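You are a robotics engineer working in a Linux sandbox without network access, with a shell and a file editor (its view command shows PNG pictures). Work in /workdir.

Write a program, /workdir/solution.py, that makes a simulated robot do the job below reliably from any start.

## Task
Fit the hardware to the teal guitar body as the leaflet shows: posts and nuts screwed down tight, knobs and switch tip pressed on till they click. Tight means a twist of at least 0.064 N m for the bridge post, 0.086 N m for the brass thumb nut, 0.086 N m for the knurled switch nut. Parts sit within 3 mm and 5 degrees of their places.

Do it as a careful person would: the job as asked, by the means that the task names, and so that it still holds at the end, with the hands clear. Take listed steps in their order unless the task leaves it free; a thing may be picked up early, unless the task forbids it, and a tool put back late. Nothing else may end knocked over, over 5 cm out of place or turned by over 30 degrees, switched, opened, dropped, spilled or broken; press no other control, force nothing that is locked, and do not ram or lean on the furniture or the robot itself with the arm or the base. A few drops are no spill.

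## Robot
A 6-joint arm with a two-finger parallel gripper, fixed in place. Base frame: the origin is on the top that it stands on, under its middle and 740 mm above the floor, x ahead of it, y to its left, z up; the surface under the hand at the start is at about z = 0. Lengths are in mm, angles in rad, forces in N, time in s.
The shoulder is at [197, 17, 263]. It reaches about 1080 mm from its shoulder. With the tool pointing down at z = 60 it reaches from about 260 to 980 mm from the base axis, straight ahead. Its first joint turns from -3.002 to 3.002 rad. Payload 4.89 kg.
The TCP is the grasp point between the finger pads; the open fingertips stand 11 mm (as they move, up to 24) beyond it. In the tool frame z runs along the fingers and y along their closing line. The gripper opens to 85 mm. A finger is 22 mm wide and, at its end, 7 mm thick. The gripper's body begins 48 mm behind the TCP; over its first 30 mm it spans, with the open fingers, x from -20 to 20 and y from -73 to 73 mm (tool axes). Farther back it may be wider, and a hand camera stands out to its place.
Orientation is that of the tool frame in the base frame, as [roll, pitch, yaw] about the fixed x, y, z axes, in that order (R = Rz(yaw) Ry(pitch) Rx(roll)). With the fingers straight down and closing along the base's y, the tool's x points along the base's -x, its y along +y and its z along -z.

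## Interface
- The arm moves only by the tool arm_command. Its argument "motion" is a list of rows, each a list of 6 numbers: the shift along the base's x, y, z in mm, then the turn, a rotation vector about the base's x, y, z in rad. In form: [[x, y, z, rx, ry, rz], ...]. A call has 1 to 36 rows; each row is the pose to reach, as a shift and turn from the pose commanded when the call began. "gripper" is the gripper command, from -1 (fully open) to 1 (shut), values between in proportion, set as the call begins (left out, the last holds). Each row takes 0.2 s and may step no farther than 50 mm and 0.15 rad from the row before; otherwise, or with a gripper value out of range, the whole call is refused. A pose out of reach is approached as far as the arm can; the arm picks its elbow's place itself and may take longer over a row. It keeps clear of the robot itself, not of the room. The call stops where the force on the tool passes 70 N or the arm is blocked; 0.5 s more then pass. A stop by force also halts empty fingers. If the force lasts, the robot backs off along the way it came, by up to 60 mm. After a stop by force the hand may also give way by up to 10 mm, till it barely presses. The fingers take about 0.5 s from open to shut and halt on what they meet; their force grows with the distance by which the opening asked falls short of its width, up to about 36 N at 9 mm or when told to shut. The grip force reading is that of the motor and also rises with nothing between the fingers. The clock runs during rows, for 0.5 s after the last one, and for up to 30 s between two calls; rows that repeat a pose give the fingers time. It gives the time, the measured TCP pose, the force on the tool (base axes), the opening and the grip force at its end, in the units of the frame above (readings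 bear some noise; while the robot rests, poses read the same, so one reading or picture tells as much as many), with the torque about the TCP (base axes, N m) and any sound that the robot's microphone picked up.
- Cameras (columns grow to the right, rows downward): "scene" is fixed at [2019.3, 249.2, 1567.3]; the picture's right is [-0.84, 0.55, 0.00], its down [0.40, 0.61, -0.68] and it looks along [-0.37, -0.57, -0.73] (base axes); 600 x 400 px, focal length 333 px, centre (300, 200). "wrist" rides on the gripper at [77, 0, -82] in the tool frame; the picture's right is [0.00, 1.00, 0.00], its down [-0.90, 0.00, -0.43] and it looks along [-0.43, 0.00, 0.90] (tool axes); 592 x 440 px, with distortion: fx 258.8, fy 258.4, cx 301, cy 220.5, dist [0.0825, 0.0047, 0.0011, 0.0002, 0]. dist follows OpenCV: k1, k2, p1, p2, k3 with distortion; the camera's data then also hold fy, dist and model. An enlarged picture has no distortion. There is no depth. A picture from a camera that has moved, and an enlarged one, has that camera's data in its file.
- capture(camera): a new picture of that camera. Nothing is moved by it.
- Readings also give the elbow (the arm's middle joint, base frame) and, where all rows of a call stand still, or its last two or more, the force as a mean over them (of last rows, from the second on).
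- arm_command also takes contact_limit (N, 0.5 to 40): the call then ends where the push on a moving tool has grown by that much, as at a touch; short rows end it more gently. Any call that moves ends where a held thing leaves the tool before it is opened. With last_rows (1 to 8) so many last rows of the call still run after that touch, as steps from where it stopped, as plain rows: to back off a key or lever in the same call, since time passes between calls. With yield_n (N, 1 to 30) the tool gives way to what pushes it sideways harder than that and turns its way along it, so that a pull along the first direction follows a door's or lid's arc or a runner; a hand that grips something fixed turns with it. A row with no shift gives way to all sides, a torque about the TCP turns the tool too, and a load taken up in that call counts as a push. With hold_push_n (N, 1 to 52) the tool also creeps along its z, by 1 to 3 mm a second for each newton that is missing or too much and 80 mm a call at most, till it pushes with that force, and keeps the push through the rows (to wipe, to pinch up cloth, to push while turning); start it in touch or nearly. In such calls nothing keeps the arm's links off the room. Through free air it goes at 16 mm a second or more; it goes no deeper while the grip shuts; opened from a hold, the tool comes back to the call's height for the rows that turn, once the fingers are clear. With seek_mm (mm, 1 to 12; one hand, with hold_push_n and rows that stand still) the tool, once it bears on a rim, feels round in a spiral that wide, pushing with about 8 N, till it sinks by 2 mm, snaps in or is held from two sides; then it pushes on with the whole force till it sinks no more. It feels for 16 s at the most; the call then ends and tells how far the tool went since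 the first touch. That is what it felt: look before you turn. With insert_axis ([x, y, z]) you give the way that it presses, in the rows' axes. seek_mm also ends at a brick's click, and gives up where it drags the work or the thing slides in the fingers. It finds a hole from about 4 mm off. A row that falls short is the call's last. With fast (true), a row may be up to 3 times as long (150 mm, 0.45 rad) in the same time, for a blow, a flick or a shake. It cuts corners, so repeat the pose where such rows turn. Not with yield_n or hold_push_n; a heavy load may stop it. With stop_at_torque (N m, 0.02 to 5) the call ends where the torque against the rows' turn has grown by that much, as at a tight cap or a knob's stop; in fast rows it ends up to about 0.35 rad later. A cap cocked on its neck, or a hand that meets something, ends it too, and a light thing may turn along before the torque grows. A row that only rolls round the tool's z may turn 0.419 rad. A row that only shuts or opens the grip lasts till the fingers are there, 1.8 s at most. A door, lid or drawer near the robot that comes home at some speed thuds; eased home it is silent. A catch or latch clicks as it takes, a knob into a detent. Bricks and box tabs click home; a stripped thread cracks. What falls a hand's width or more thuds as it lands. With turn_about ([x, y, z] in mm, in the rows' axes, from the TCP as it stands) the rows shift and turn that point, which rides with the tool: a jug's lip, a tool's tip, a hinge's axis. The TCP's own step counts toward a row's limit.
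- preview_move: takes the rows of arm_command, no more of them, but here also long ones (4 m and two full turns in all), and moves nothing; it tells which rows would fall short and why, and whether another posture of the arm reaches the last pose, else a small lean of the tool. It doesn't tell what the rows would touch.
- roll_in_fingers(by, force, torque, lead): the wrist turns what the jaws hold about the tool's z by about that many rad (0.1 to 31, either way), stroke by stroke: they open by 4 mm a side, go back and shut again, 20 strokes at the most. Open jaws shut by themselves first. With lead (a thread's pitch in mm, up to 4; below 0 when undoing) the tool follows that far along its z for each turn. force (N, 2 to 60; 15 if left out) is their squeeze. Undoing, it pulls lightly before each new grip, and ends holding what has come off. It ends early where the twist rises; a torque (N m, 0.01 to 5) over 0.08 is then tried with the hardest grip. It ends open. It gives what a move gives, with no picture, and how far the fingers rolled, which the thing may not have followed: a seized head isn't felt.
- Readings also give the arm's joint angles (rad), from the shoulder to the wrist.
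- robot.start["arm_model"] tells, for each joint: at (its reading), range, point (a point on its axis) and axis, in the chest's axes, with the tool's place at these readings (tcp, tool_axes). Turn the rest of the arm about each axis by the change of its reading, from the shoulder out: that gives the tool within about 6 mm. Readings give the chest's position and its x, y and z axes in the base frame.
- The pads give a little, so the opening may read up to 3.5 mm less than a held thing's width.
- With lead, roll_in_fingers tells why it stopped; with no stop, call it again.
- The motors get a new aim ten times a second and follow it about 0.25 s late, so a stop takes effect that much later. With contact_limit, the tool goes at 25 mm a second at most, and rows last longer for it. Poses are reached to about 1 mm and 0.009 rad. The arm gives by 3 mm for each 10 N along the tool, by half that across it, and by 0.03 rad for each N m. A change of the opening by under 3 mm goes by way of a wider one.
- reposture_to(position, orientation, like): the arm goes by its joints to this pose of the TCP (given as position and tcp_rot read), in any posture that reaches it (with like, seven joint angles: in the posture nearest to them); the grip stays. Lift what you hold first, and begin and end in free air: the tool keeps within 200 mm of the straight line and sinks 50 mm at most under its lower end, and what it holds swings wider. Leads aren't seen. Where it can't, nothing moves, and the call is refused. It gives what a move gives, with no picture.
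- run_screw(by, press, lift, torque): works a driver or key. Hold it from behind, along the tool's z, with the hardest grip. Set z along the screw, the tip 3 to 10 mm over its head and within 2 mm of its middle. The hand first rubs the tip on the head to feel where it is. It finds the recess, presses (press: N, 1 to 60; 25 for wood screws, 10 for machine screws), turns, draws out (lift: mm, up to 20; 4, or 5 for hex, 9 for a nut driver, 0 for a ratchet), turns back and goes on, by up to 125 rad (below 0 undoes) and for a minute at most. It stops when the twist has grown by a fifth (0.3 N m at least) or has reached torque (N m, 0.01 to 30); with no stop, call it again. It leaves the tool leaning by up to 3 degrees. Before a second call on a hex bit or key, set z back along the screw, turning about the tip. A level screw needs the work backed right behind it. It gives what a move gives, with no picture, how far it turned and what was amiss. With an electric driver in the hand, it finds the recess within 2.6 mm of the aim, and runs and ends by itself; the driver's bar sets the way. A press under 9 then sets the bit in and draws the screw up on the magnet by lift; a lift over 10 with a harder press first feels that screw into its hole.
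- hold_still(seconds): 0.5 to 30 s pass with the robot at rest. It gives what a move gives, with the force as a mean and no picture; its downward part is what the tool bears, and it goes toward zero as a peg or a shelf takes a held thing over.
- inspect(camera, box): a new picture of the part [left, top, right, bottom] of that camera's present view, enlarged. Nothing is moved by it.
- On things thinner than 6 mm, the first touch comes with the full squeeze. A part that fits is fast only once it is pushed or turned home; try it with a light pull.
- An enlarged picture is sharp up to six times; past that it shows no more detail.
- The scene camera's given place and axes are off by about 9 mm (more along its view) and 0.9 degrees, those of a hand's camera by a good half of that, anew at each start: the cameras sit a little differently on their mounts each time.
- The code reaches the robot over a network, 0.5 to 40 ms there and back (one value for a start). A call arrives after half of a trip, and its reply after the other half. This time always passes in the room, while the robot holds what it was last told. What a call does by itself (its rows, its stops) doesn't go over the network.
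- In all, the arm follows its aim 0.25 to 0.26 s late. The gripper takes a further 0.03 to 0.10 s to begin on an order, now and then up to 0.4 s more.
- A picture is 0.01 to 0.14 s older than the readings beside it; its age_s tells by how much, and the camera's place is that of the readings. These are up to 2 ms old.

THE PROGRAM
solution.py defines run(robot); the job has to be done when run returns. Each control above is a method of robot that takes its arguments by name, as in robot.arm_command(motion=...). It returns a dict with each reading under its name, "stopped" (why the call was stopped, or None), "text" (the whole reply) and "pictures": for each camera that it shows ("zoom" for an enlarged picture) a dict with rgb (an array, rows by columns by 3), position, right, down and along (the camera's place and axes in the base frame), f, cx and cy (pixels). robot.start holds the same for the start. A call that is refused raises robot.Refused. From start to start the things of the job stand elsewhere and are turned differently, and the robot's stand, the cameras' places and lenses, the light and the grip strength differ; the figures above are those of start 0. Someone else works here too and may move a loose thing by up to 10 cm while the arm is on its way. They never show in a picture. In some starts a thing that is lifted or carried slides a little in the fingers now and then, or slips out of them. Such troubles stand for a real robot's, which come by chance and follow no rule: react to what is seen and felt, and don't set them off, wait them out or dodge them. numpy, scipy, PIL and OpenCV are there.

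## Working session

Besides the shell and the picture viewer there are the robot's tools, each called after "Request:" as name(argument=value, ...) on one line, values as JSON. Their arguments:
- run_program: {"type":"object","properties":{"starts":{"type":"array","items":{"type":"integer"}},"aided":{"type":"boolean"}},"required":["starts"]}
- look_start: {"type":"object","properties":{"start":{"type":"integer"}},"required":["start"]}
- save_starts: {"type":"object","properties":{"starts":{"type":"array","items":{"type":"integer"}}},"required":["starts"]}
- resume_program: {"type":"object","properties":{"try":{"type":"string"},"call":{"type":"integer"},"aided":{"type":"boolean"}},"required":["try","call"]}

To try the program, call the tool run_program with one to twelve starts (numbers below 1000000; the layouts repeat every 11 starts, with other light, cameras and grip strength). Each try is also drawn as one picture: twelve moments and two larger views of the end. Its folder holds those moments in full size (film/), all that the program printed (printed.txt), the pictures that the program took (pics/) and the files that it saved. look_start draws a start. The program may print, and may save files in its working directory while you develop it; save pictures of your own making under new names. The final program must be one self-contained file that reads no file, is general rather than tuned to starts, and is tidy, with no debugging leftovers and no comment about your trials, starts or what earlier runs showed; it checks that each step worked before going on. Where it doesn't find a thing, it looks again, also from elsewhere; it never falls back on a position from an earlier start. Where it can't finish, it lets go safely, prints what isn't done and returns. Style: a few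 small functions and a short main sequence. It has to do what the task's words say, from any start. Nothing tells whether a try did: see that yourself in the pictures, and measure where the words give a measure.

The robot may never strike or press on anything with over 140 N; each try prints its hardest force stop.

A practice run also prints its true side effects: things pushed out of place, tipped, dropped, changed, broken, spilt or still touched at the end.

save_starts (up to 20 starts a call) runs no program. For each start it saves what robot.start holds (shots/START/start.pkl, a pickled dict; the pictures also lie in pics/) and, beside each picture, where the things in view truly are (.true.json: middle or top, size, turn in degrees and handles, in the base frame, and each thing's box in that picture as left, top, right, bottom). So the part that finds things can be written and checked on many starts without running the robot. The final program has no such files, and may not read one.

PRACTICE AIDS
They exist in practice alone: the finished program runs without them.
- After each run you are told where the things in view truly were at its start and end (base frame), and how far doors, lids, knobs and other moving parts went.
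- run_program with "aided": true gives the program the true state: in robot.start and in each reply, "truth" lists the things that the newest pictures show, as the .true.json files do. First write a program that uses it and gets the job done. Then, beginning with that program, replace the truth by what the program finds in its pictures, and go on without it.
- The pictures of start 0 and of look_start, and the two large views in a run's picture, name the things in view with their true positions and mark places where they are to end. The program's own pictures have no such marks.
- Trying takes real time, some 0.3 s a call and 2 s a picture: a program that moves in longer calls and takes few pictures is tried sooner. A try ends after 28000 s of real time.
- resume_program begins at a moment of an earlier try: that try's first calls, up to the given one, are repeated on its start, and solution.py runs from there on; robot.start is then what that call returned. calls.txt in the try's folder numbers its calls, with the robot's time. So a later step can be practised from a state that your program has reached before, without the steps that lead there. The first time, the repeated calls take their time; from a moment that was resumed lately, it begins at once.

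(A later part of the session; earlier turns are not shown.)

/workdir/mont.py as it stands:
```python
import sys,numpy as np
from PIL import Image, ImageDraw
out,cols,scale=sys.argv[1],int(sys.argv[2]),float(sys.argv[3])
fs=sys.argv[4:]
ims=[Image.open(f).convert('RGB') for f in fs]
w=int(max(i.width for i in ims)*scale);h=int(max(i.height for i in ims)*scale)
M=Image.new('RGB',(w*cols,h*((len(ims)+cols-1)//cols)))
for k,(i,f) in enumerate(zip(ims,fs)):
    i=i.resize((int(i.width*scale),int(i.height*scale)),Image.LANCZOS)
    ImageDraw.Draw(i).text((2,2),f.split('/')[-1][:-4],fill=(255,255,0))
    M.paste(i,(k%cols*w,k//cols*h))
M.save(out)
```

Request:
run_program(starts=[0,8], aided=true)

```text
start 0: the program ran to its end; ended at 6 s after 92 calls; force stops 0; side effects: none; picture: runs/009_start0/film.png
truly, at the start (base frame, mm): black pickup middle [426.0, -169.0, 11.0], turned 95.0 degrees; wide pickup ring middle [313.0, -147.0, 4.0], turned 88.0 degrees; slim white pickup middle [452.0, -58.0, 11.0], turned 97.0 degrees; slim pickup ring middle [341.0, -82.0, 4.0], turned 97.0 degrees; silver pickup middle [425.0, 6.0, 11.0], turned 87.0 degrees; wide pickup ring middle [296.0, -17.0, 4.0], turned 82.0 degrees; saddle bridge middle [423.0, -689.0, 6.0], turned 98.0 degrees; tailpiece middle [397.0, -754.0, 6.0], turned 71.0 degrees; jack cup middle [465.0, -813.0, 13.0], turned 116.0 degrees; switch disc middle [190.0, -116.0, 21.0], turned 86.0 degrees; bridge post middle [154.0, -767.0, 19.0], turned 99.0 degrees; bridge post middle [147.0, -726.0, 19.0], turned 99.0 degrees; brass thumb nut middle [160.0, -809.0, 21.0], turned 99.0 degrees; control knob middle [304.0, -681.0, 8.0], turned 89.0 degrees; control knob middle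 [233.0, -769.0, 8.0], turned 112.0 degrees; control knob middle [231.0, -822.0, 8.0], turned 54.0 degrees
truly, at the end (base frame, mm): black pickup middle [426.0, -169.0, 11.0], turned 95.0 degrees; wide pickup ring middle [313.0, -147.0, 4.0], turned 88.0 degrees; slim white pickup middle [452.0, -58.0, 11.0], turned 97.0 degrees; slim pickup ring middle [341.0, -82.0, 4.0], turned 97.0 degrees; silver pickup middle [425.0, 6.0, 11.0], turned 87.0 degrees; wide pickup ring middle [296.0, -17.0, 4.0], turned 82.0 degrees; saddle bridge middle [423.0, -689.0, 6.0], turned 98.0 degrees; tailpiece middle [397.0, -754.0, 6.0], turned 71.0 degrees; switch disc middle [190.0, -116.0, 21.0], turned 86.0 degrees; bridge post middle [154.0, -767.0, 19.0], turned 99.0 degrees; bridge post middle [147.0, -726.0, 19.0], turned 99.0 degrees; brass thumb nut middle [160.0, -809.0, 21.0], turned 99.0 degrees; brass thumb nut middle [167.0, -850.0, 21.0], turned 99.0 degrees; control knob middle [304.0, -681.0, 8.0], turned 89.0 degrees; control knob middle [233.0, -769.0, 8.0], turned 112.0 degrees; control knob middle [231.0, -822.0, 8.0], turned 54.0 degrees
ort by 82.0 mm and 0.0 rad; another posture of the arm reaches the last pose)
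[260, -68, 36] 0.15 1.6 would fall short: row 3 (row 3: the arm would meet the robot's body; short by 83.0 mm and 0.0 rad; another posture of the arm reaches the last pose)
[260, -68, 36] 0.15 3.1 would fall short: row 3 (row 3: the arm would meet the robot's body; short by 82.0 mm and 0.0 rad; another posture of the arm reaches the last pose)
[260, -68, 36] 0.3 0 every row is in reach
[260, -68, 36] 0.3 1.6 every row is in reach
[260, -68, 36] 0.3 3.1 every row is in reach
[260, -68, 36] 0.45 0 every row is in reach
[260, -68, 36] 0.45 1.6 every row is in reach
[260, -68, 36] 0.45 3.1 every row is in reach
[260, -68, 36] 0.6 0 every row is in reach
[260, -68, 36] 0.6 1.6 every row is in reach
[260, -68, 36] 0.6 3.1 every row is in reach
[296, -17, 20] 0 0 would fall short: row 2, 3 (row 2: the arm would meet the robot's body; short by 19.0 mm and 0.0 rad; another posture of the arm reaches the last pose)
[296, -17, 20] 0 1.6 would fall short: row 2, 3 (row 2: the arm would meet the robot's body; short by 18.0 mm and 0.0 rad; another posture of the arm reaches the last pose)
[296, -17, 20] 0 3.1 would fall short: row 2, 3 (row 2: the arm would meet the robot's body; short by 18.0 mm and 0.0 rad; another posture of the arm reaches the last pose)
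[296, -17, 20] 0.15 0 would fall short: row 3 (row 3: the arm would meet the robot's body; short by 51.0 mm and 0.0 rad; no clear posture reaches the last pose from here; it does with the tool turned by [-0.175, 0.192, 0.035] rad about the base axes)
[296, -17, 20] 0.15 1.6 would fall short: row 3 (row 3: the arm would meet the robot's body; short by 55.0 mm and 0.0 rad; no clear posture reaches the last pose from here; it does with the tool turned by [0.017, 0.262, 0.0] rad about the base axes)
[296, -17, 20] 0.15 3.1 would fall short: row 3 (row 3: the arm would meet the robot's body; short by 52.0 mm and 0.0 rad; no clear posture reaches the last pose from here; it does with the tool turned by [0.262, -0.017, -0.035] rad about the base axes)
[296, -17, 20] 0.3 0 every row is in reach
[296, -17, 20] 0.3 1.6 every row is in reach
[296, -17, 20] 0.3 3.1 every row is in reach
[296, -17, 20] 0.45 0 every row is in reach
[296, -17, 20] 0.45 1.6 every row is in reach
[296, -17, 20] 0.45 3.1 every row is in reach
[296, -17, 20] 0.6 0 every row is in reach
[296, -17, 20] 0.6 1.6 every row is in reach
[296, -17, 20] 0.6 3.1 every row is in reach

start 8: the program ran to its end; ended at 0 s after 1 calls; force stops 0; side effects: none; picture: runs/009_start8/film.png
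truly, at the start (base frame, mm): black pickup middle [227.0, 377.0, 11.0], turned -164.0 degrees; wide pickup ring middle [199.0, 267.0, 4.0], turned 172.0 degrees; slim white pickup middle [124.0, 388.0, 11.0], turned -154.0 degrees; slim pickup ring middle [140.0, 260.0, 4.0], turned 180.0 degrees; silver pickup middle [42.0, 387.0, 11.0], turned -148.0 degrees; wide pickup ring middle [65.0, 268.0, 4.0], turned -142.0 degrees; saddle bridge middle [724.0, 394.0, 6.0], turned -173.0 degrees; tailpiece middle [791.0, 363.0, 6.0], turned 164.0 degrees; jack cup middle [889.0, 387.0, 13.0], turned 179.0 degrees; bridge post middle [752.0, 129.0, 19.0], turned 165.0 degrees; control knob middle [904.0, 297.0, 8.0], turned -154.0 degrees
truly, at the end (base frame, mm): black pickup middle [227.0, 377.0, 11.0], turned -164.0 degrees; wide pickup ring middle [199.0, 267.0, 4.0], turned 172.0 degrees; slim white pickup middle [124.0, 388.0, 11.0], turned -154.0 degrees; slim pickup ring middle [140.0, 260.0, 4.0], turned 180.0 degrees; silver pickup middle [42.0, 387.0, 11.0], turned -148.0 degrees; wide pickup ring middle [65.0, 268.0, 4.0], turned -142.0 degrees; saddle bridge middle [724.0, 394.0, 6.0], turned -173.0 degrees; tailpiece middle [791.0, 363.0, 6.0], turned 164.0 degrees; jack cup middle [889.0, 387.0, 13.0], turned 179.0 degrees; switch disc middle [193.0, 169.0, 21.0], turned -178.0 degrees; bridge post middle [793.0, 117.0, 19.0], turned 165.0 degrees; bridge post middle [752.0, 129.0, 19.0], turned 165.0 degrees; brass thumb nut middle [833.0, 106.0, 21.0], turned 165.0 degrees; brass thumb nut middle [874.0, 95.0, 21.0], turned 165.0 degrees; control knob middle [720.0, 285.0, 8.0], turned 170.0 degrees; control knob middle [726.0, 217.0, 8.0], turned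 -178.0 degrees
```

```bash
cd /workdir; grep ' 0 [we]\| 1.6 [we]' runs/009_start0/printed.txt | head -36 | sed 's/would fall short//; s/the arm would meet the robot.s body/BODY/; s/another posture of the arm reaches the last pose/OTHER/; s/no clear posture reaches the last pose from here//; s/rad about the base axes//' | cut -c1-170; python3 mont.py v/a.png 2 1.3 runs/009_start0/pics/*zoom.png runs/009_start8/pics/*zoom.png
```

```text
[190, -116, 42] 0 0 : row 2, 3 (row 2: BODY; short by 48.0 mm and 0.0 rad; )
[190, -116, 42] 0 1.6 : row 2, 3 (row 2: BODY; short by 44.0 mm and 0.0 rad; )
[190, -116, 42] 0.15 0 : row 2, 3 (row 2: BODY; short by 12.0 mm and 0.0 rad; ; it does with the tool turned by [-0.384, 0.349, 0.07] )
[190, -116, 42] 0.15 1.6 : row 2, 3 (row 2: BODY; short by 9.0 mm and 0.0 rad; )
[190, -116, 42] 0.3 0 : row 3 (row 3: BODY; short by 70.0 mm and 0.0 rad; ; it does with the tool turned by [-0.017, 0.262, 0.052] )
[190, -116, 42] 0.3 1.6 : row 3 (row 3: BODY; short by 67.0 mm and 0.0 rad; ; it does with the tool turned by [0.349, 0.384, 0.0] )
[190, -116, 42] 0.45 0 : row 3 (row 3: BODY; short by 69.0 mm and 0.0 rad; ; it does with the tool turned by [-0.175, 0.157, 0.122] )
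[190, -116, 42] 0.45 1.6 : row 3 (row 3: BODY; short by 51.0 mm and 0.0 rad; ; it does with the tool turned by [0.349, 0.384, 0.0] )
[190, -116, 42] 0.6 0 : row 3 (row 3: BODY; short by 67.0 mm and 0.0 rad; ; it does with the tool turned by [-0.157, 0.14, 0.14] )
[190, -116, 42] 0.6 1.6 : row 3 (row 3: BODY; short by 44.0 mm and 0.0 rad; ; it does with the tool turned by [0.175, 0.192, 0.0] )
[193, -68, 36] 0 0 : row 2, 3 (row 2: BODY; short by 64.0 mm and 0.0 rad; )
[193, -68, 36] 0 1.6 : row 2, 3 (row 2: BODY; short by 63.0 mm and 0.0 rad; )
[193, -68, 36] 0.15 0 : row 2, 3 (row 2: BODY; short by 34.0 mm and 0.0 rad; ; it does with the tool turned by [0.244, 0.087, -0.035] )
[193, -68, 36] 0.15 1.6 : row 2, 3 (row 2: BODY; short by 32.0 mm and 0.0 rad; )
[193, -68, 36] 0.3 0 : row 2, 3 (row 2: BODY; short by 6.0 mm and 0.0 rad; ; it does with the tool turned by [0.122, 0.227, 0.0] )
[193, -68, 36] 0.3 1.6 : row 3 (row 3: BODY; short by 102.0 mm and 0.0 rad; ; it does with the tool turned by [0.244, 0.471, 0.0] )
[193, -68, 36] 0.45 0 : row 3 (row 3: BODY; short by 58.0 mm and 0.0 rad; ; it does with the tool turned by [-0.07, 0.244, 0.087] )
[193, -68, 36] 0.45 1.6 : row 3 (row 3: BODY; short by 88.0 mm and 0.0 rad; ; it does with the tool turned by [0.244, 0.471, 0.0] )
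[193, -68, 36] 0.6 0 every row is in reach
[193, -68, 36] 0.6 1.6 : row 3 (row 3: BODY; short by 50.0 mm and 0.0 rad; ; it does with the tool turned by [0.122, 0.227, 0.0] )
[196, -26, 40] 0 0 : row 2, 3 (row 2: BODY; short by 71.0 mm and 0.0 rad; )
[196, -26, 40] 0 1.6 : row 2, 3 (row 2: BODY; short by 76.0 mm and 0.0 rad; )
[196, -26, 40] 0.15 0 : row 2, 3 (row 2: BODY; short by 43.0 mm and 0.0 rad; ; it does with the tool turned by [0.105, 0.506, 0.0] )
[196, -26, 40] 0.15 1.6 : row 2, 3 (row 2: BODY; short by 51.0 mm and 0.0 rad; )
[196, -26, 40] 0.3 0 : row 2, 3 (row 2: BODY; short by 20.0 mm and 0.0 rad; ; it does with the tool turned by [-0.279, 0.436, 0.105] )
[196, -26, 40] 0.3 1.6 : row 2, 3 (row 2: BODY; short by 21.0 mm and 0.0 rad; ; it does with the tool turned by [0.105, 0.506, 0.0] )
[196, -26, 40] 0.45 0 : row 3 (row 3: BODY; short by 71.0 mm and 0.0 rad; ; it does with the tool turned by [-0.122, 0.209, 0.087] )
[196, -26, 40] 0.45 1.6 : row 2, 3 (row 2: BODY; short by 11.0 mm and 0.0 rad; ; it does with the tool turned by [0.105, 0.506, 0.0] )
[196, -26, 40] 0.6 0 every row is in reach
[196, -26, 40] 0.6 1.6 : row 2, 3 (row 2: BODY; short by 5.0 mm and 0.0 rad; ; it does with the tool turned by [0.052, 0.262, 0.0] )
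[230, -68, 36] 0 0 : row 2, 3 (row 2: BODY; short by 42.0 mm and 0.0 rad; ; it does with the tool turned by [-0.105, 0.244, 0.0] )
[230, -68, 36] 0 1.6 : row 2, 3 (row 2: BODY; short by 40.0 mm and 0.0 rad; ; it does with the tool turned by [0.192, 0.489, 0.0] )
[230, -68, 36] 0.15 0 : row 2, 3 (row 2: BODY; short by 9.0 mm and 0.0 rad; OTHER)
[230, -68, 36] 0.15 1.6 : row 2, 3 (row 2: BODY; short by 9.0 mm and 0.0 rad; OTHER)
[230, -68, 36] 0.3 0 : row 3 (row 3: BODY; short by 65.0 mm and 0.0 rad; ; it does with the tool turned by [-0.087, 0.244, 0.052] )
[230, -68, 36] 0.3 1.6 : row 3 (row 3: BODY; short by 64.0 mm and 0.0 rad; ; it does with the tool turned by [0.105, 0.244, 0.0] )
```

View /workdir/v/a.png

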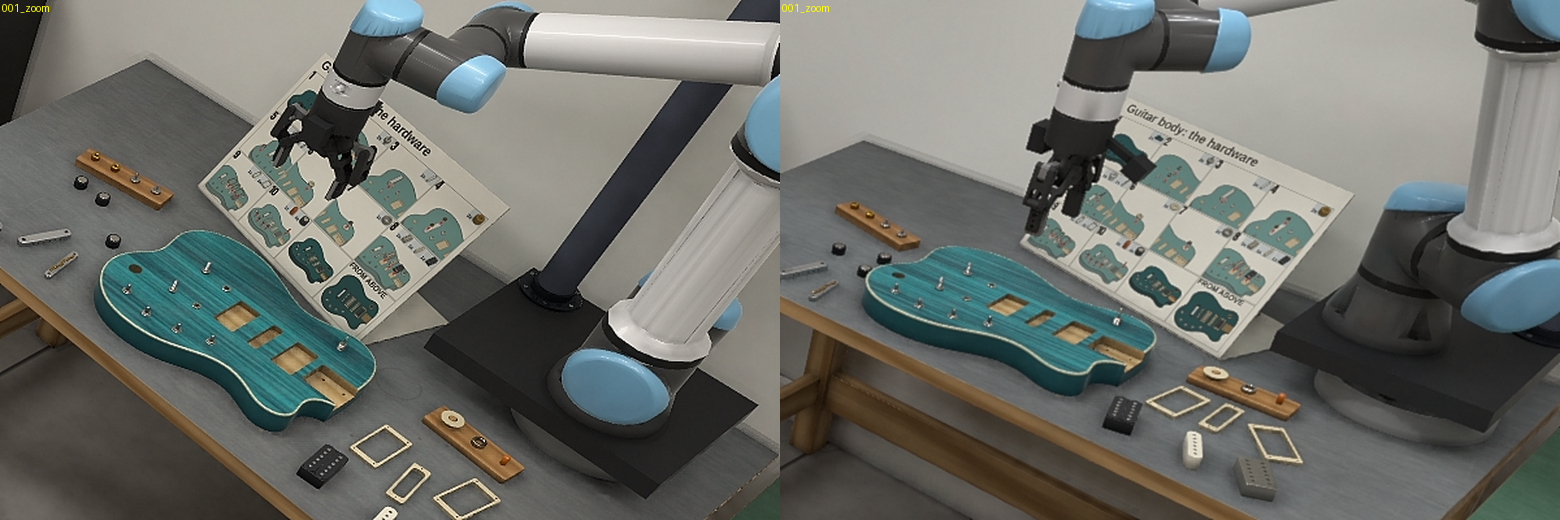

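```bash
cd /workdir; cat > devlib.py <<'E'
import numpy as np, pickle, cv2, time
from scipy.spatial.transform import Rotation as Rot
np.set_printoptions(precision=2,suppress=True,linewidth=200)
DOWN=Rot.from_matrix(np.diag([-1.,1,-1]))
CAM=np.array([77.,0,-82])
def down(yaw=0,tilt=0):
    return Rot.from_rotvec([0,0,yaw])*Rot.from_rotvec([0,tilt,0])*DOWN
class Dev:
    def __init__(s,robot):
        s.r=robot; s.note(robot.start); s.log=[]; s.yaw=0; s.tilt=0
    def note(s,r):
        s.last=r; s.p=np.array(r['position'],float); s.R=Rot.from_euler('xyz',r['tcp_rot']); return r
    def rows(s,p,yaw,tilt,step=45):
        d=np.array(p,float)-s.p
        n=int(max(np.linalg.norm(d)/step,np.hypot(yaw-s.yaw,tilt-s.tilt)/0.135))+1
        return [list(d*t)+list((down(s.yaw+(yaw-s.yaw)*t,s.tilt+(tilt-s.tilt)*t)*s.R.inv()).as_rotvec()) for t in np.arange(1,n+1)/n]
    def go(s,p,yaw=None,tilt=None,step=45,check=True,**kw):
        yaw=s.yaw if yaw is None else yaw; tilt=s.tilt if tilt is None else tilt
        if abs(yaw-s.yaw)>2.5:
            if not s.go((s.p+p)/2,(yaw+s.yaw)/2,(tilt+s.tilt)/2): return None
        rows=s.rows(p,yaw,tilt,step)
        if check:
            t=s.r.preview_move(motion=rows)['text']
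            if 'short' in t: print('SKIP',np.array(p),yaw,tilt,t[:110]); return None
        s.note(s.r.arm_command(motion=rows+rows[-1:]*3,**kw)); s.yaw,s.tilt=yaw,tilt
        if s.last['stopped'] or 'out of reach' in s.last['text']: print('STOP',p,s.last['stopped'],s.p,s.last['ft_force'])
        return s.last
    def aim(s,X,dist,yaw,tilt):
        R=down(yaw,tilt); a=R.apply([-0.36,0,0.933])
        return s.go(np.array(X)-a*dist-R.apply(CAM),yaw,tilt)
    def zoom(s,X,k,tag=''):
        q=s.R.inv().apply(np.array(X)-s.p)-CAM
        c=np.array([[0,1,0],[-0.903,0,-0.43],[-0.43,0,0.903]])@q
        x,y=c[:2]/c[2]; r2=x*x+y*y; g=1+.0825*r2+.0047*r2*r2
        u,v=301+258.8*x*g,220.5+258.4*y*g
        w,h=296/k,220/k
        u=np.clip(u,w,592-w);v=np.clip(v,h,440-h)
        r=s.r.inspect(camera='wrist',box=[float(u-w),float(v-h),float(u+w),float(v+h)])
        s.log.append(dict(tag=tag,X=X,pic=r['pictures']['zoom'],truth=r.get('truth'),read={k:v for k,v in s.last.items() if k not in('pictures','truth')}))
        return r
    def save(s): pickle.dump(s.log,open('log.pkl','wb'))
E
cat > e1.py <<'E'
def run(robot):
    d=Dev(robot)
    d.go([330,-450,250],0,0)
    body=dict(bush1=[275,-505,46],bush2=[349,-505,46],stud1=[271,-550,55],stud2=[353,-550,55],jack=[360,-604,45],pot1=[410,-582,50],pot2=[426,-538,50],pot3=[414,-490,50],pot4=[390,-445,50],sw=[235,-290,55])
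    for yaw,tilt in ((0,0),(1.4,0.5),(-1.5,0.0),(-3.0,0.6),(0,0.9)):
        d.go([330,-450,250],yaw,tilt)
        for n,X in body.items():
            if d.aim(X,185 if tilt<0.3 else 200,yaw,tilt): d.zoom(X,6,n)
        for n,X in (('cav1',[312,-452,45]),('cav2',[312,-396,45]),('cav3',[312,-340,45]),('neck',[312,-270,45])):
            if d.aim(X,190,yaw,tilt): d.zoom(X,3,n)
        if d.aim([330,-450,45],330,yaw,tilt): d.zoom([330,-450,45],1,'wide')
    far=dict(post=[147,-726,22],nut=[160,-809,22],knob=[304,-681,8],cup=[465,-813,13],tail=[397,-754,6],bridge=[423,-689,6])
    near=dict(disc=[190,-116,21],snut=[193,-68,16],tip=[196,-26,21],wring=[313,-147,4],sring=[341,-82,4],black=[426,-169,11],slim=[452,-58,11],silver=[425,6,11])
    for grp,views in ((far,((-1.2,-0.15),(-2.8,0.1),(0.4,0.1),(-3.9,0.5))),(near,((0,0.6),(0,1.0),(0.8,0.8),(-0.9,0.8)))):
        for yaw,tilt in views:
            d.go([380,-450,250],yaw,tilt)
            if grp is far: d.go([330,-650,200],yaw,tilt)
            else: d.go([400,-150,200],yaw,tilt)
            for n,X in grp.items():
                k=6 if n in('post','nut','knob','cup','disc','snut','tip') else 3
                if d.aim(X,200,yaw,tilt): d.zoom(X,k,n)
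            d.go(d.p+[0,0,0] if 0 else [380,d.p[1]*0.7,250])
    d.save()
E
cat devlib.py e1.py > solution.py
```

```text
(no output)
```

Request:
run_program(starts=[0])

```text
start 0: the program ran to its end; ended at 332 s after 459 calls; force stops 0; side effects: none; picture: runs/010_start0/film.png
truly, at the start (base frame, mm): black pickup middle [426.0, -169.0, 11.0], turned 95.0 degrees; wide pickup ring middle [313.0, -147.0, 4.0], turned 88.0 degrees; slim white pickup middle [452.0, -58.0, 11.0], turned 97.0 degrees; slim pickup ring middle [341.0, -82.0, 4.0], turned 97.0 degrees; silver pickup middle [425.0, 6.0, 11.0], turned 87.0 degrees; wide pickup ring middle [296.0, -17.0, 4.0], turned 82.0 degrees; saddle bridge middle [423.0, -689.0, 6.0], turned 98.0 degrees; tailpiece middle [397.0, -754.0, 6.0], turned 71.0 degrees; jack cup middle [465.0, -813.0, 13.0], turned 116.0 degrees; switch disc middle [190.0, -116.0, 21.0], turned 86.0 degrees; bridge post middle [154.0, -767.0, 19.0], turned 99.0 degrees; bridge post middle [147.0, -726.0, 19.0], turned 99.0 degrees; brass thumb nut middle [160.0, -809.0, 21.0], turned 99.0 degrees; control knob middle [304.0, -681.0, 8.0], turned 89.0 degrees; control knob middle [233.0, -769.0, 8.0], turned 112.0 degrees; control knob middle [231.0, -822.0, 8.0], turned 54.0 degrees
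truly, at the end (base frame, mm): black pickup middle [426.0, -169.0, 11.0], turned 95.0 degrees; wide pickup ring middle [313.0, -147.0, 4.0], turned 88.0 degrees; slim white pickup middle [452.0, -58.0, 11.0], turned 97.0 degrees; slim pickup ring middle [341.0, -82.0, 4.0], turned 97.0 degrees; silver pickup middle [425.0, 6.0, 11.0], turned 87.0 degrees; wide pickup ring middle [296.0, -17.0, 4.0], turned 82.0 degrees; tailpiece middle [397.0, -754.0, 6.0], turned 71.0 degrees; switch disc middle [190.0, -116.0, 21.0], turned 86.0 degrees; knurled switch nut middle [193.0, -68.0, 16.0], turned 86.0 degrees; switch tip middle [196.0, -26.0, 21.0], turned 86.0 degrees; switch parts holder middle [193.0, -74.0, 12.0], turned 86.0 degrees
SKIP [ 244.27 -236.26  144.4 ] 1.4 0.5 would fall short: row 5 (row 5: the arm would meet the robot's body; short by 30.0 mm and 0.0 rad; no clear po
SKIP [ 172.44 -298.92  138.51] -3.0 0.6 would fall short: row 4, 5 (row 4: the arm would meet the robot's body; short by 33.0 mm and 0.0 rad; no clear
```

```bash
cd /workdir; cat > show.py <<'E'
import pickle,sys,numpy as np,cv2
L=pickle.load(open(sys.argv[1],'rb')); tags=sys.argv[2].split(','); cols=int(sys.argv[3]); crop=int(sys.argv[4])
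ims=[]
for t in tags:
    for i,e in enumerate(L):
        if e['tag']==t:
            im=e['pic']['rgb']; h,w=im.shape[:2]
            im=im[max(0,h//2-crop//2):h//2+crop//2,max(0,w//2-crop//2):w//2+crop//2,::-1].copy()
            o=np.zeros((crop,crop,3),'u1'); o[:im.shape[0],:im.shape[1]]=im
            cv2.putText(o,f'{i} {t}',(3,14),0,.5,(0,255,255)); ims.append(o)
while len(ims)%cols: ims.append(ims[0]*0)
cv2.imwrite('v/a.png',np.vstack([np.hstack(ims[i:i+cols]) for i in range(0,len(ims),cols)]))
E
python3 show.py runs/010_start0/log.pkl bush1,stud1,pot3,sw,jack 5 320
```

```text
(no output)
```

View /workdir/v/a.png

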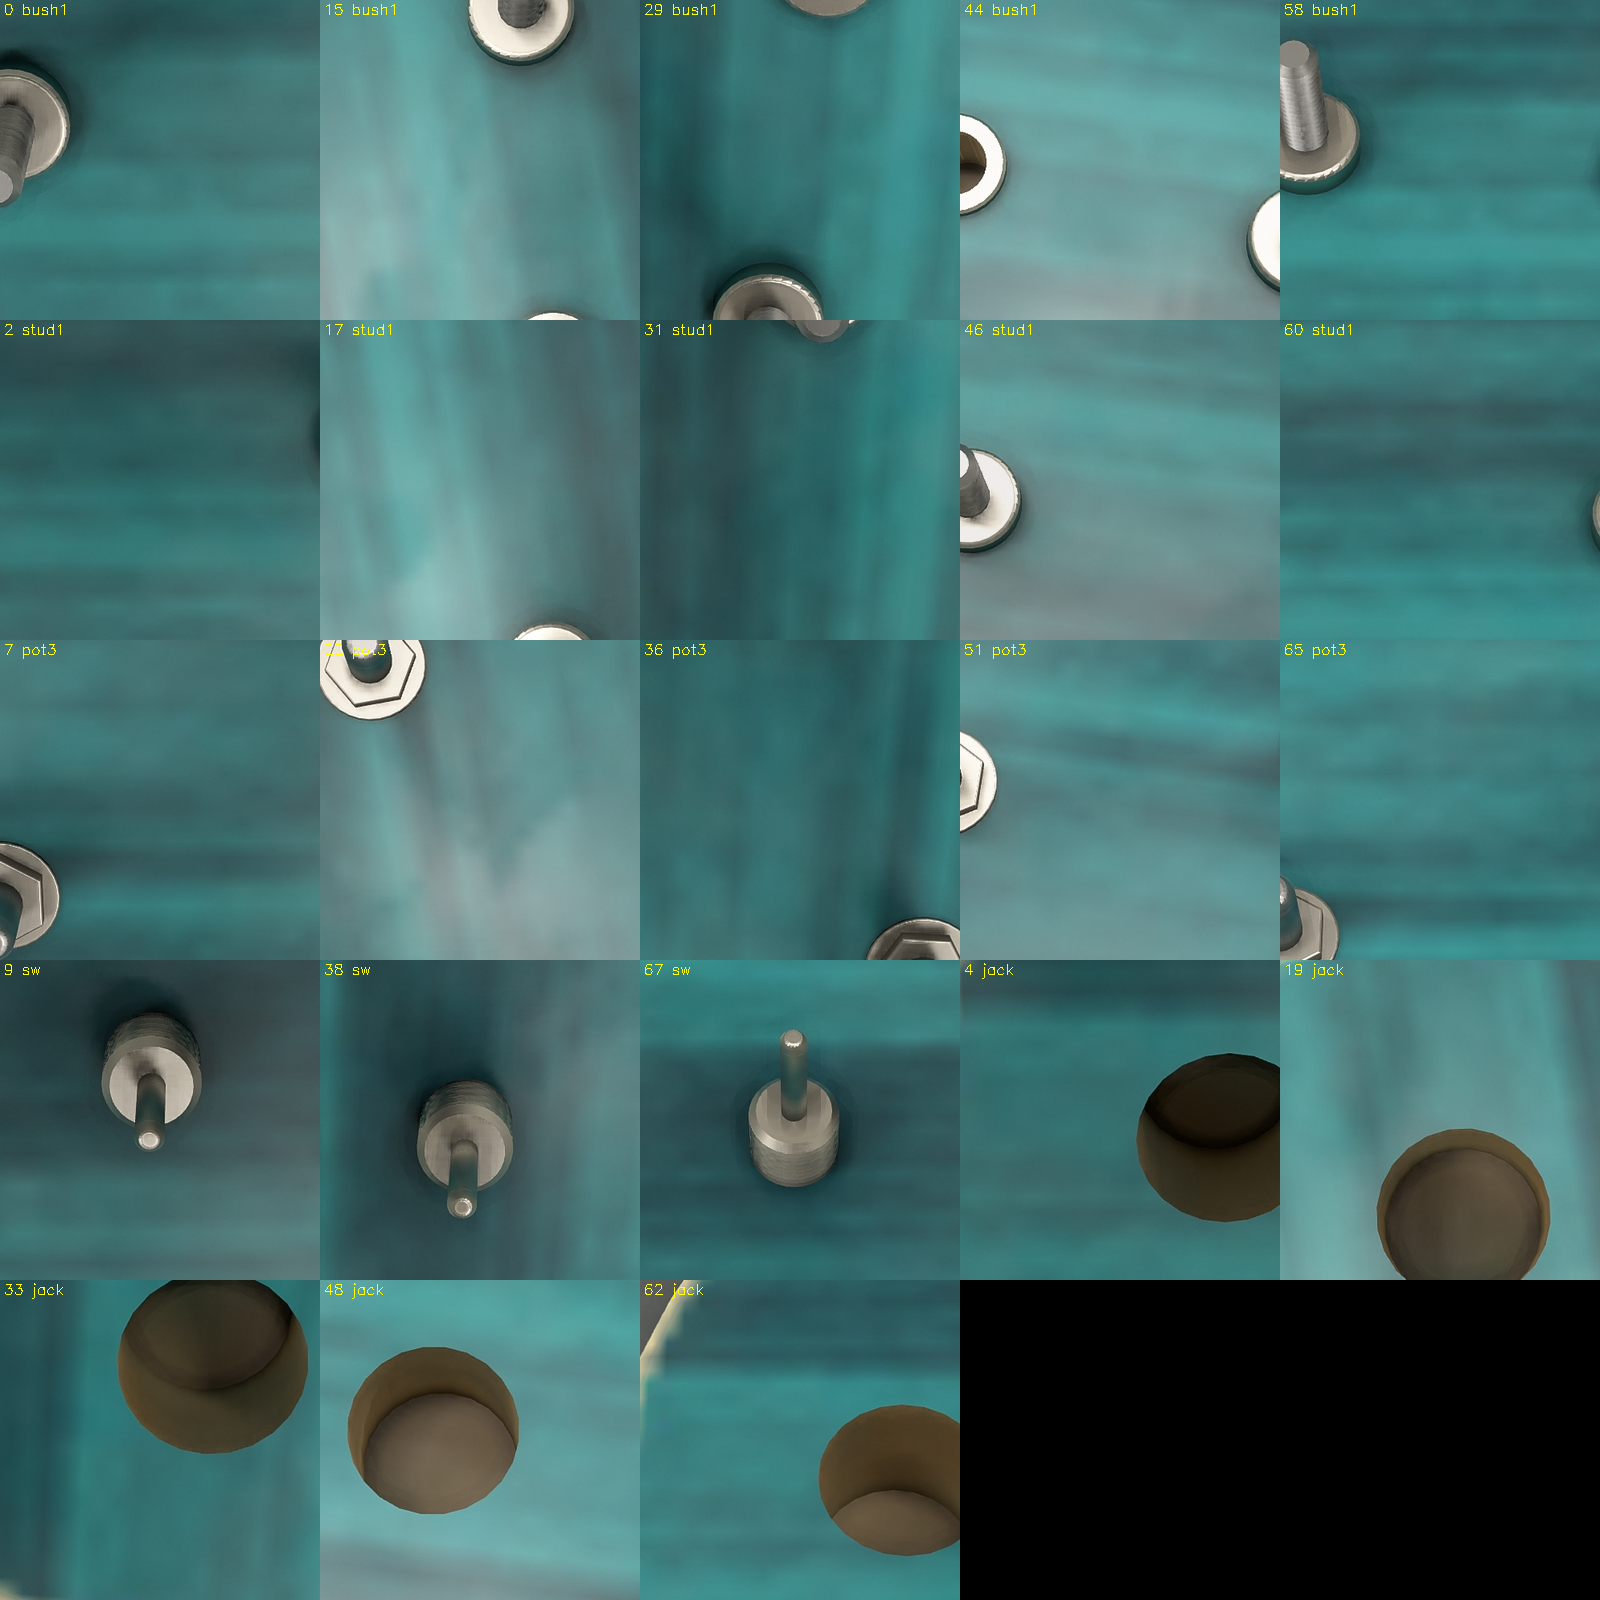

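```bash
cd /workdir; cat > ortho.py <<'E'
import pickle,numpy as np,cv2
def rect(p,z,x0,x1,y0,y1,s):
    gx=np.arange(x0,x1,s); gy=np.arange(y0,y1,s)
    X=np.stack([np.add.outer(gx,0*gy),np.add.outer(0*gx,gy),np.full((len(gx),len(gy)),z)],-1)-p['position']
    w=X@p['along']; u=p['cx']+p['f']*(X@p['right'])/w; v=p['cy']+p['f']*(X@p['down'])/w
    return cv2.remap(p['rgb'],u.astype('f4'),v.astype('f4'),cv2.INTER_CUBIC)
if __name__=='__main__':
    L=pickle.load(open('runs/010_start0/log.pkl','rb'))
    W=[e for e in L if e['tag']=='wide']
    im=rect(W[1]['pic'],45,140,490,-660,-200,0.4)[...,::-1].copy()
    for x in range(150,490,25): cv2.line(im,(0,int((x-140)/.4)),(12,int((x-140)/.4)),(0,255,255)); cv2.putText(im,str(x),(14,int((x-140)/.4)+4),0,.4,(0,255,255))
    for y in range(-650,-200,25): cv2.line(im,(int((y+660)/.4),0),(int((y+660)/.4),12),(0,255,255)); cv2.putText(im,str(y),(int((y+660)/.4)-15,24),0,.4,(0,255,255))
    cv2.imwrite('v/a.png',im); print(W[1]['pic']['position'])
E
python3 ortho.py
```

```text
[ 338.  -404.6  372.2]
```

View /workdir/v/a.png

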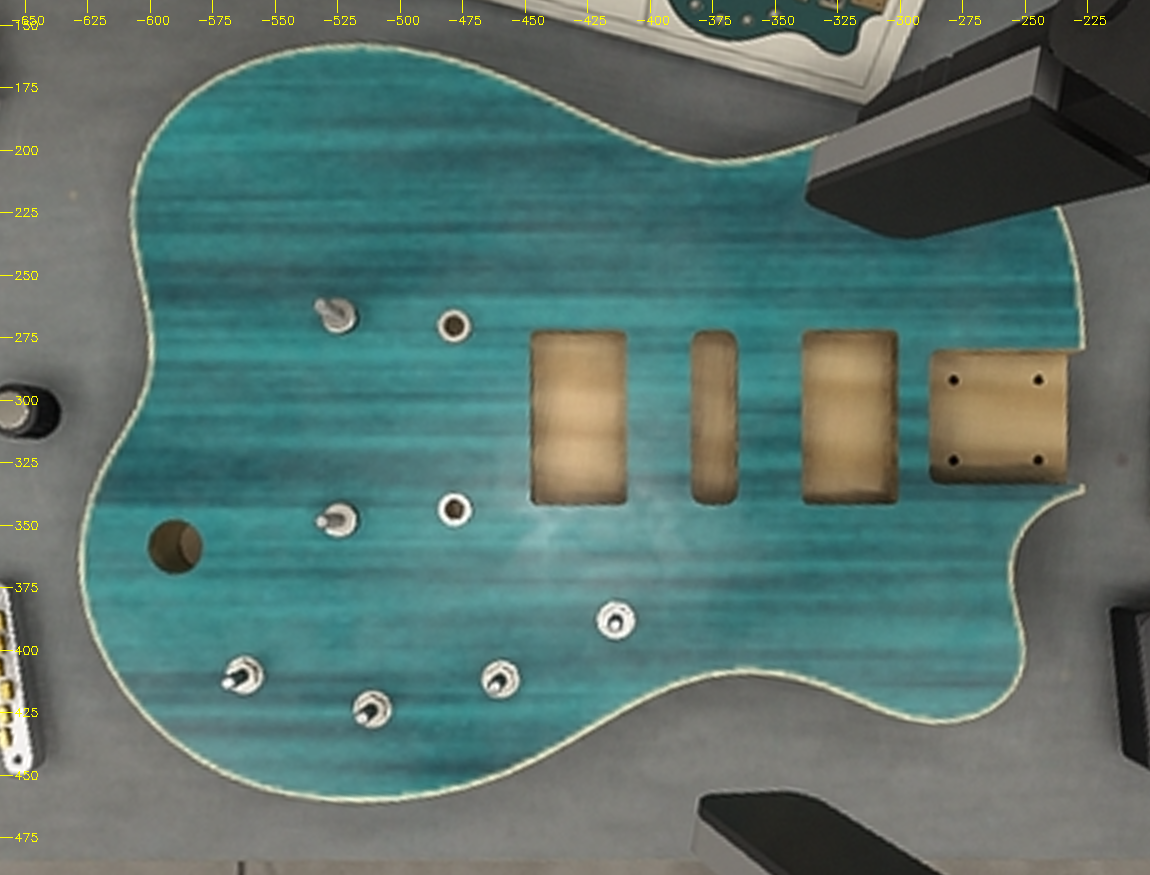

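```bash
cd /workdir; python3 show.py runs/010_start0/log.pkl post,nut,knob,cup,disc,snut,tip 8 250
```

```text
(no output)
```

View /workdir/v/a.png

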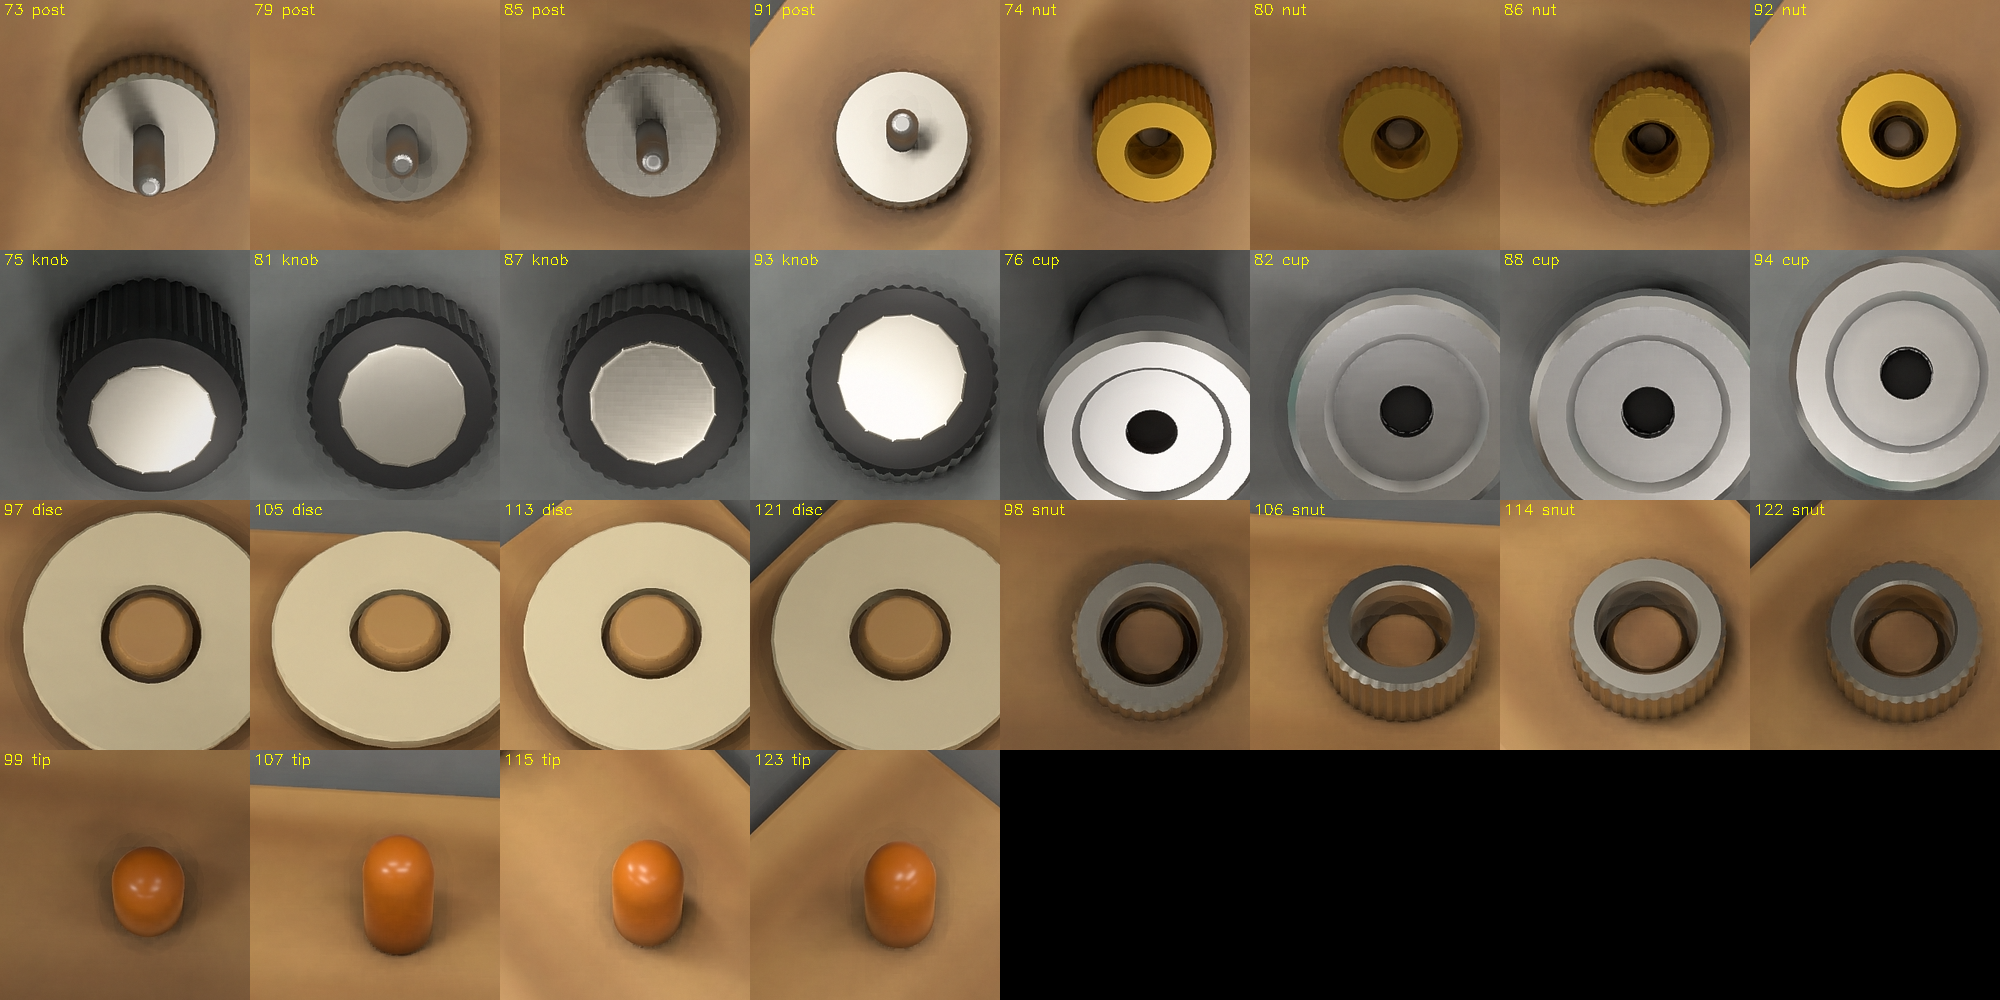

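```bash
cd /workdir; cat > meas.py <<'E'
import pickle,numpy as np,cv2
from scipy.spatial.transform import Rotation as Rot
from scipy.optimize import least_squares
from scipy.ndimage import map_coordinates
np.set_printoptions(precision=2,suppress=True,linewidth=200)
def rrect(cx,cy,z,a,b,r,n=72):
    t=(np.arange(n)+.5)/n*2*np.pi; N=np.c_[np.cos(t),np.sin(t)]
    P=N*r+np.sign(N)*[a-r,b-r]
    if isinstance(n,int) and n==40:
        s=np.linspace(-1,1,30)
        for sg in(-1,1):
            P=np.r_[P,np.c_[s*0+sg*a,s*(b-r)],np.c_[s[::2]*(a-r),s[::2]*0+sg*b]]; N=np.r_[N,np.tile([sg,0],(30,1)),np.tile([0,sg],(15,1))]
    return np.c_[P+[cx,cy],np.full(len(P),z)],np.c_[N,np.zeros(len(P))]
def circ(cx,cy,z,r): return rrect(cx,cy,z,r,r,r)
def box(cx,cy,z,a,b,r): return rrect(cx,cy,z,a,b,r,40)
class V:
    def __init__(s,e):
        p=e['pic']; s.p=p; s.e=e; s.C=np.array([p['right'],p['down'],p['along']]).T; s.C=Rot.from_matrix(s.C).as_matrix()
        Rt=s.C@np.array([[0,1,0],[-0.9023,0,-0.4311],[-0.4311,0,0.9023]])
        s.t=(p['position']+np.array(e['read']['position'])+Rt@[77,0,-82])/2 if 0 else p['position']
        s.im=cv2.GaussianBlur(p['rgb'].astype('f4'),(0,0),0.8); s.h,s.w=s.im.shape[:2]
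    def cam(s,m): return s.C@Rot.from_rotvec(m[3:6]*.01).as_matrix(), s.t+s.C@m[:3]
    def proj(s,X,m):
        C,t=s.cam(m); q=(X-t)@C; k=1+(m[6]*.01 if len(m)>6 else 0)
        return q[...,:2]/q[...,2:]*s.p['f']*k+[s.p['cx'],s.p['cy']]
    def search(s,P,N,m,rng):
        u=s.proj(P,m); T=np.cross([0,0,1],N); t=s.proj(P+.01*T,m)-u; t/=np.linalg.norm(t,axis=1)[:,None]; n=t[:,::-1]*[1,-1]
        k=np.arange(-rng-1,rng+1.01,.25); Q=(u[:,None]+k[:,None]*n[:,None]).astype('f4')
        prof=cv2.remap(s.im,Q[...,0],Q[...,1],cv2.INTER_CUBIC,borderMode=cv2.BORDER_REPLICATE)
        g=np.linalg.norm(prof[:,4:]-prof[:,:-4],axis=2); k=k[2:-2]
        j=np.argmax((g*np.exp(-.5*(k/rng)**2))[:,1:-1],1)+1; i=np.arange(len(j))
        for _ in range(3):
            j=np.clip(j+(g[i,j+1]>g[i,j])*1-(g[i,j-1]>g[i,j])*1,1,len(k)-2)
        a,b,c=g[i,j-1],g[i,j],g[i,j+1]; off=k[j]+.25*np.clip(.5*(a-c)/(a-2*b+c-1e-9),-1,1)
        ok=(u[:,0]>8)&(u[:,1]>8)&(u[:,0]<s.w-8)&(u[:,1]<s.h-8)&(b>4)&(j>1)&(j<len(k)-2)
        return u+off[:,None]*n,n,ok
def fit(views,model,x0,mount=None,rngs=(6,4,2.5,2,2),free=None,draw=None):
    """model(x,view)->list of (P,N,kind); x0 dict. mount None => keys m0..m6 in x"""
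    x=dict(x0); keys=free or list(x)
    M=lambda x: mount if mount is not None else np.array([x.get(f'm{i}',0) for i in range(7)])
    def pts(x,v):
        c=model(x,v); return np.vstack([a[0] for a in c]),np.vstack([a[1] for a in c]),np.concatenate([np.full(len(a[0]),a[2]) for a in c])
    for rng in rngs:
        obs=[]
        for v in views:
            P,N,K=pts(x,v); q,n,ok=v.search(P,N,M(x),rng*getattr(v,'k',1))
            e=v.t-P; e/=np.linalg.norm(e,axis=1)[:,None]
            ok&=(K==0)|(K*(e*N).sum(1)>0.08); obs.append((q,n,ok))
        def res(z):
            y=dict(x); y.update(zip(keys,z))
            return np.concatenate([((v.proj(pts(y,v)[0],M(y))-q)*n).sum(1)[ok] for v,(q,n,ok) in zip(views,obs)]+[.02*(z-[x[k] for k in keys])])
        r=least_squares(res,[x[k] for k in keys],loss='cauchy',f_scale=max(.5,rng/5),max_nfev=12); x.update(zip(keys,r.x))
    print('median res',np.median(abs(r.fun)).round(2),len(r.fun))
    ims=[]
    if draw:
      for v in views[:draw[0]]:
        P,N,K=pts(x,v); e=v.t-P; u=v.proj(P,M(x))[(K==0)|(K*(e*N).sum(1)>0)]; c=np.clip((u.max(0)+u.min(0))/2,0,[v.w,v.h]); S=draw[1]; z=draw[2]
        im=cv2.warpAffine(v.p['rgb'][...,::-1],np.array([[z,0,S/2-z*c[0]],[0,z,S/2-z*c[1]]]),(S,S),flags=cv2.INTER_CUBIC)
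        for a in ((u-c)*z+S/2)[::2]: cv2.circle(im,tuple(np.round(a).astype(int)),0,(255,0,255),2)
        ims.append(im)
    return x,ims
def pr(x): print({k:round(float(v),2) for k,v in x.items()})
def grid(ims,cols,f='v/a.png'):
    while len(ims)%cols: ims.append(ims[0]*0)
    cv2.imwrite(f,np.vstack([np.hstack(ims[i:i+cols]) for i in range(0,len(ims),cols)]))
E
cat > cal0.py <<'E'
from meas import *
L=pickle.load(open('runs/010_start0/log.pkl','rb'))
F=dict(bush1=(270.5,-478,6.4),bush2=(343.5,-478,6.4),stud1=(266.5,-524.5,6.8),stud2=(348,-524.5,6.8),jack=(358.5,-590,11),pot1=(410,-562.5,7.5),pot2=(423.5,-511,7.5),pot3=(411.5,-460,7.5),pot4=(388,-413.5,7.5))
m=np.zeros(7); obs=[]
for e in L:
    if e['tag'] in F:
        v=V(e); x,y,r=F[e['tag']]
        g=np.stack([cv2.Sobel(v.im,-1,1,0),cv2.Sobel(v.im,-1,0,1)]); G=cv2.GaussianBlur(np.sqrt(np.sqrt((g**2).sum((0,3)))),(0,0),1.5)
        best=(0,)
        P=circ(0,0,45,1)[0]
        for rr in (r-.3,r,r+.3):
          for dx in np.arange(-12,12,.4):
            dy=np.arange(-12,12,.4)
            u=v.proj(P*[rr,rr,1]+np.c_[dy*0+x+dx,y+dy,dy*0][:,None],m).astype('f4')
            s=cv2.remap(G,u[...,0],u[...,1],1).mean(1)
            if s.max()>best[0]: best=(s.max(),x+dx,y+dy[s.argmax()],rr)
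        X,_=fit([v],lambda p,v:[(*circ(p['x'],p['y'],45,p['r']),0)],dict(x=best[1],y=best[2],r=best[3]),m,(3,2))
        u=v.proj(np.array([X['x'],X['y'],45]),m); rad=X['r']*v.p['f']/190
        if min(u)>rad*.3 and u[0]<v.w-rad*.3 and u[1]<v.h-rad*.3: obs.append((e['tag'],v,u))
names=list(F)
def res(z): return np.concatenate([v.proj(z[7:].reshape(-1,3)[names.index(n)],z[:7])-u for n,v,u in obs])
r=least_squares(res,np.r_[m,np.array([(x,y,45) for x,y,_ in F.values()]).ravel()],loss='cauchy',f_scale=2)
print(r.x[:7]); print(r.x[7:].reshape(-1,3)); print(r.fun.round(1))
pickle.dump(r.x,open('cal0.pkl','wb'))
E
python3 cal0.py | grep -v median
```

```text
[-0.7  -1.7  -2.17 -0.11 -1.41  2.12  0.67]
[[ 273.46 -480.41   43.81]
 [ 347.58 -480.38   43.65]
 [ 269.54 -526.54   45.93]
 [ 351.7  -526.74   46.34]
 [ 362.23 -594.46   42.24]
 [ 414.41 -566.48   42.74]
 [ 428.57 -514.47   42.81]
 [ 416.53 -462.5    43.  ]
 [ 392.6  -415.62   42.8 ]]
[-0.2 -1.   0.1 -1.8 -0.   3.5 -0.1  0.2 -1.2  1.   0.5 -0.  -0.4  0.5  0.8 -0.1  0.2 -0.3 -0.  -0.6 -1.4  0.9  1.7 -0.5  1.2 -1.6  0.7  1.7 -0.8 -0.  -0.3 -0.   2.9 -0.4  2.4  1.   1.1 -0.4 -1.
  0.3 -0.7 -0.1 -1.3 -0.2 -0.6 -0.5  0.5  1.   2.3  2.  -0.4 -0.4 -1.6 -0.1 -0.6 -0.2 -0.2 -0.1  0.3 -0.2  0.4 -0.3 -0.4 -0.7  0.7 -0.7  1.4  0.   0.4  0.6 -0.9  0.8 -1.5  0.   0.1  0.2 -0.5 -0.
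  0.2 -0.1]
```

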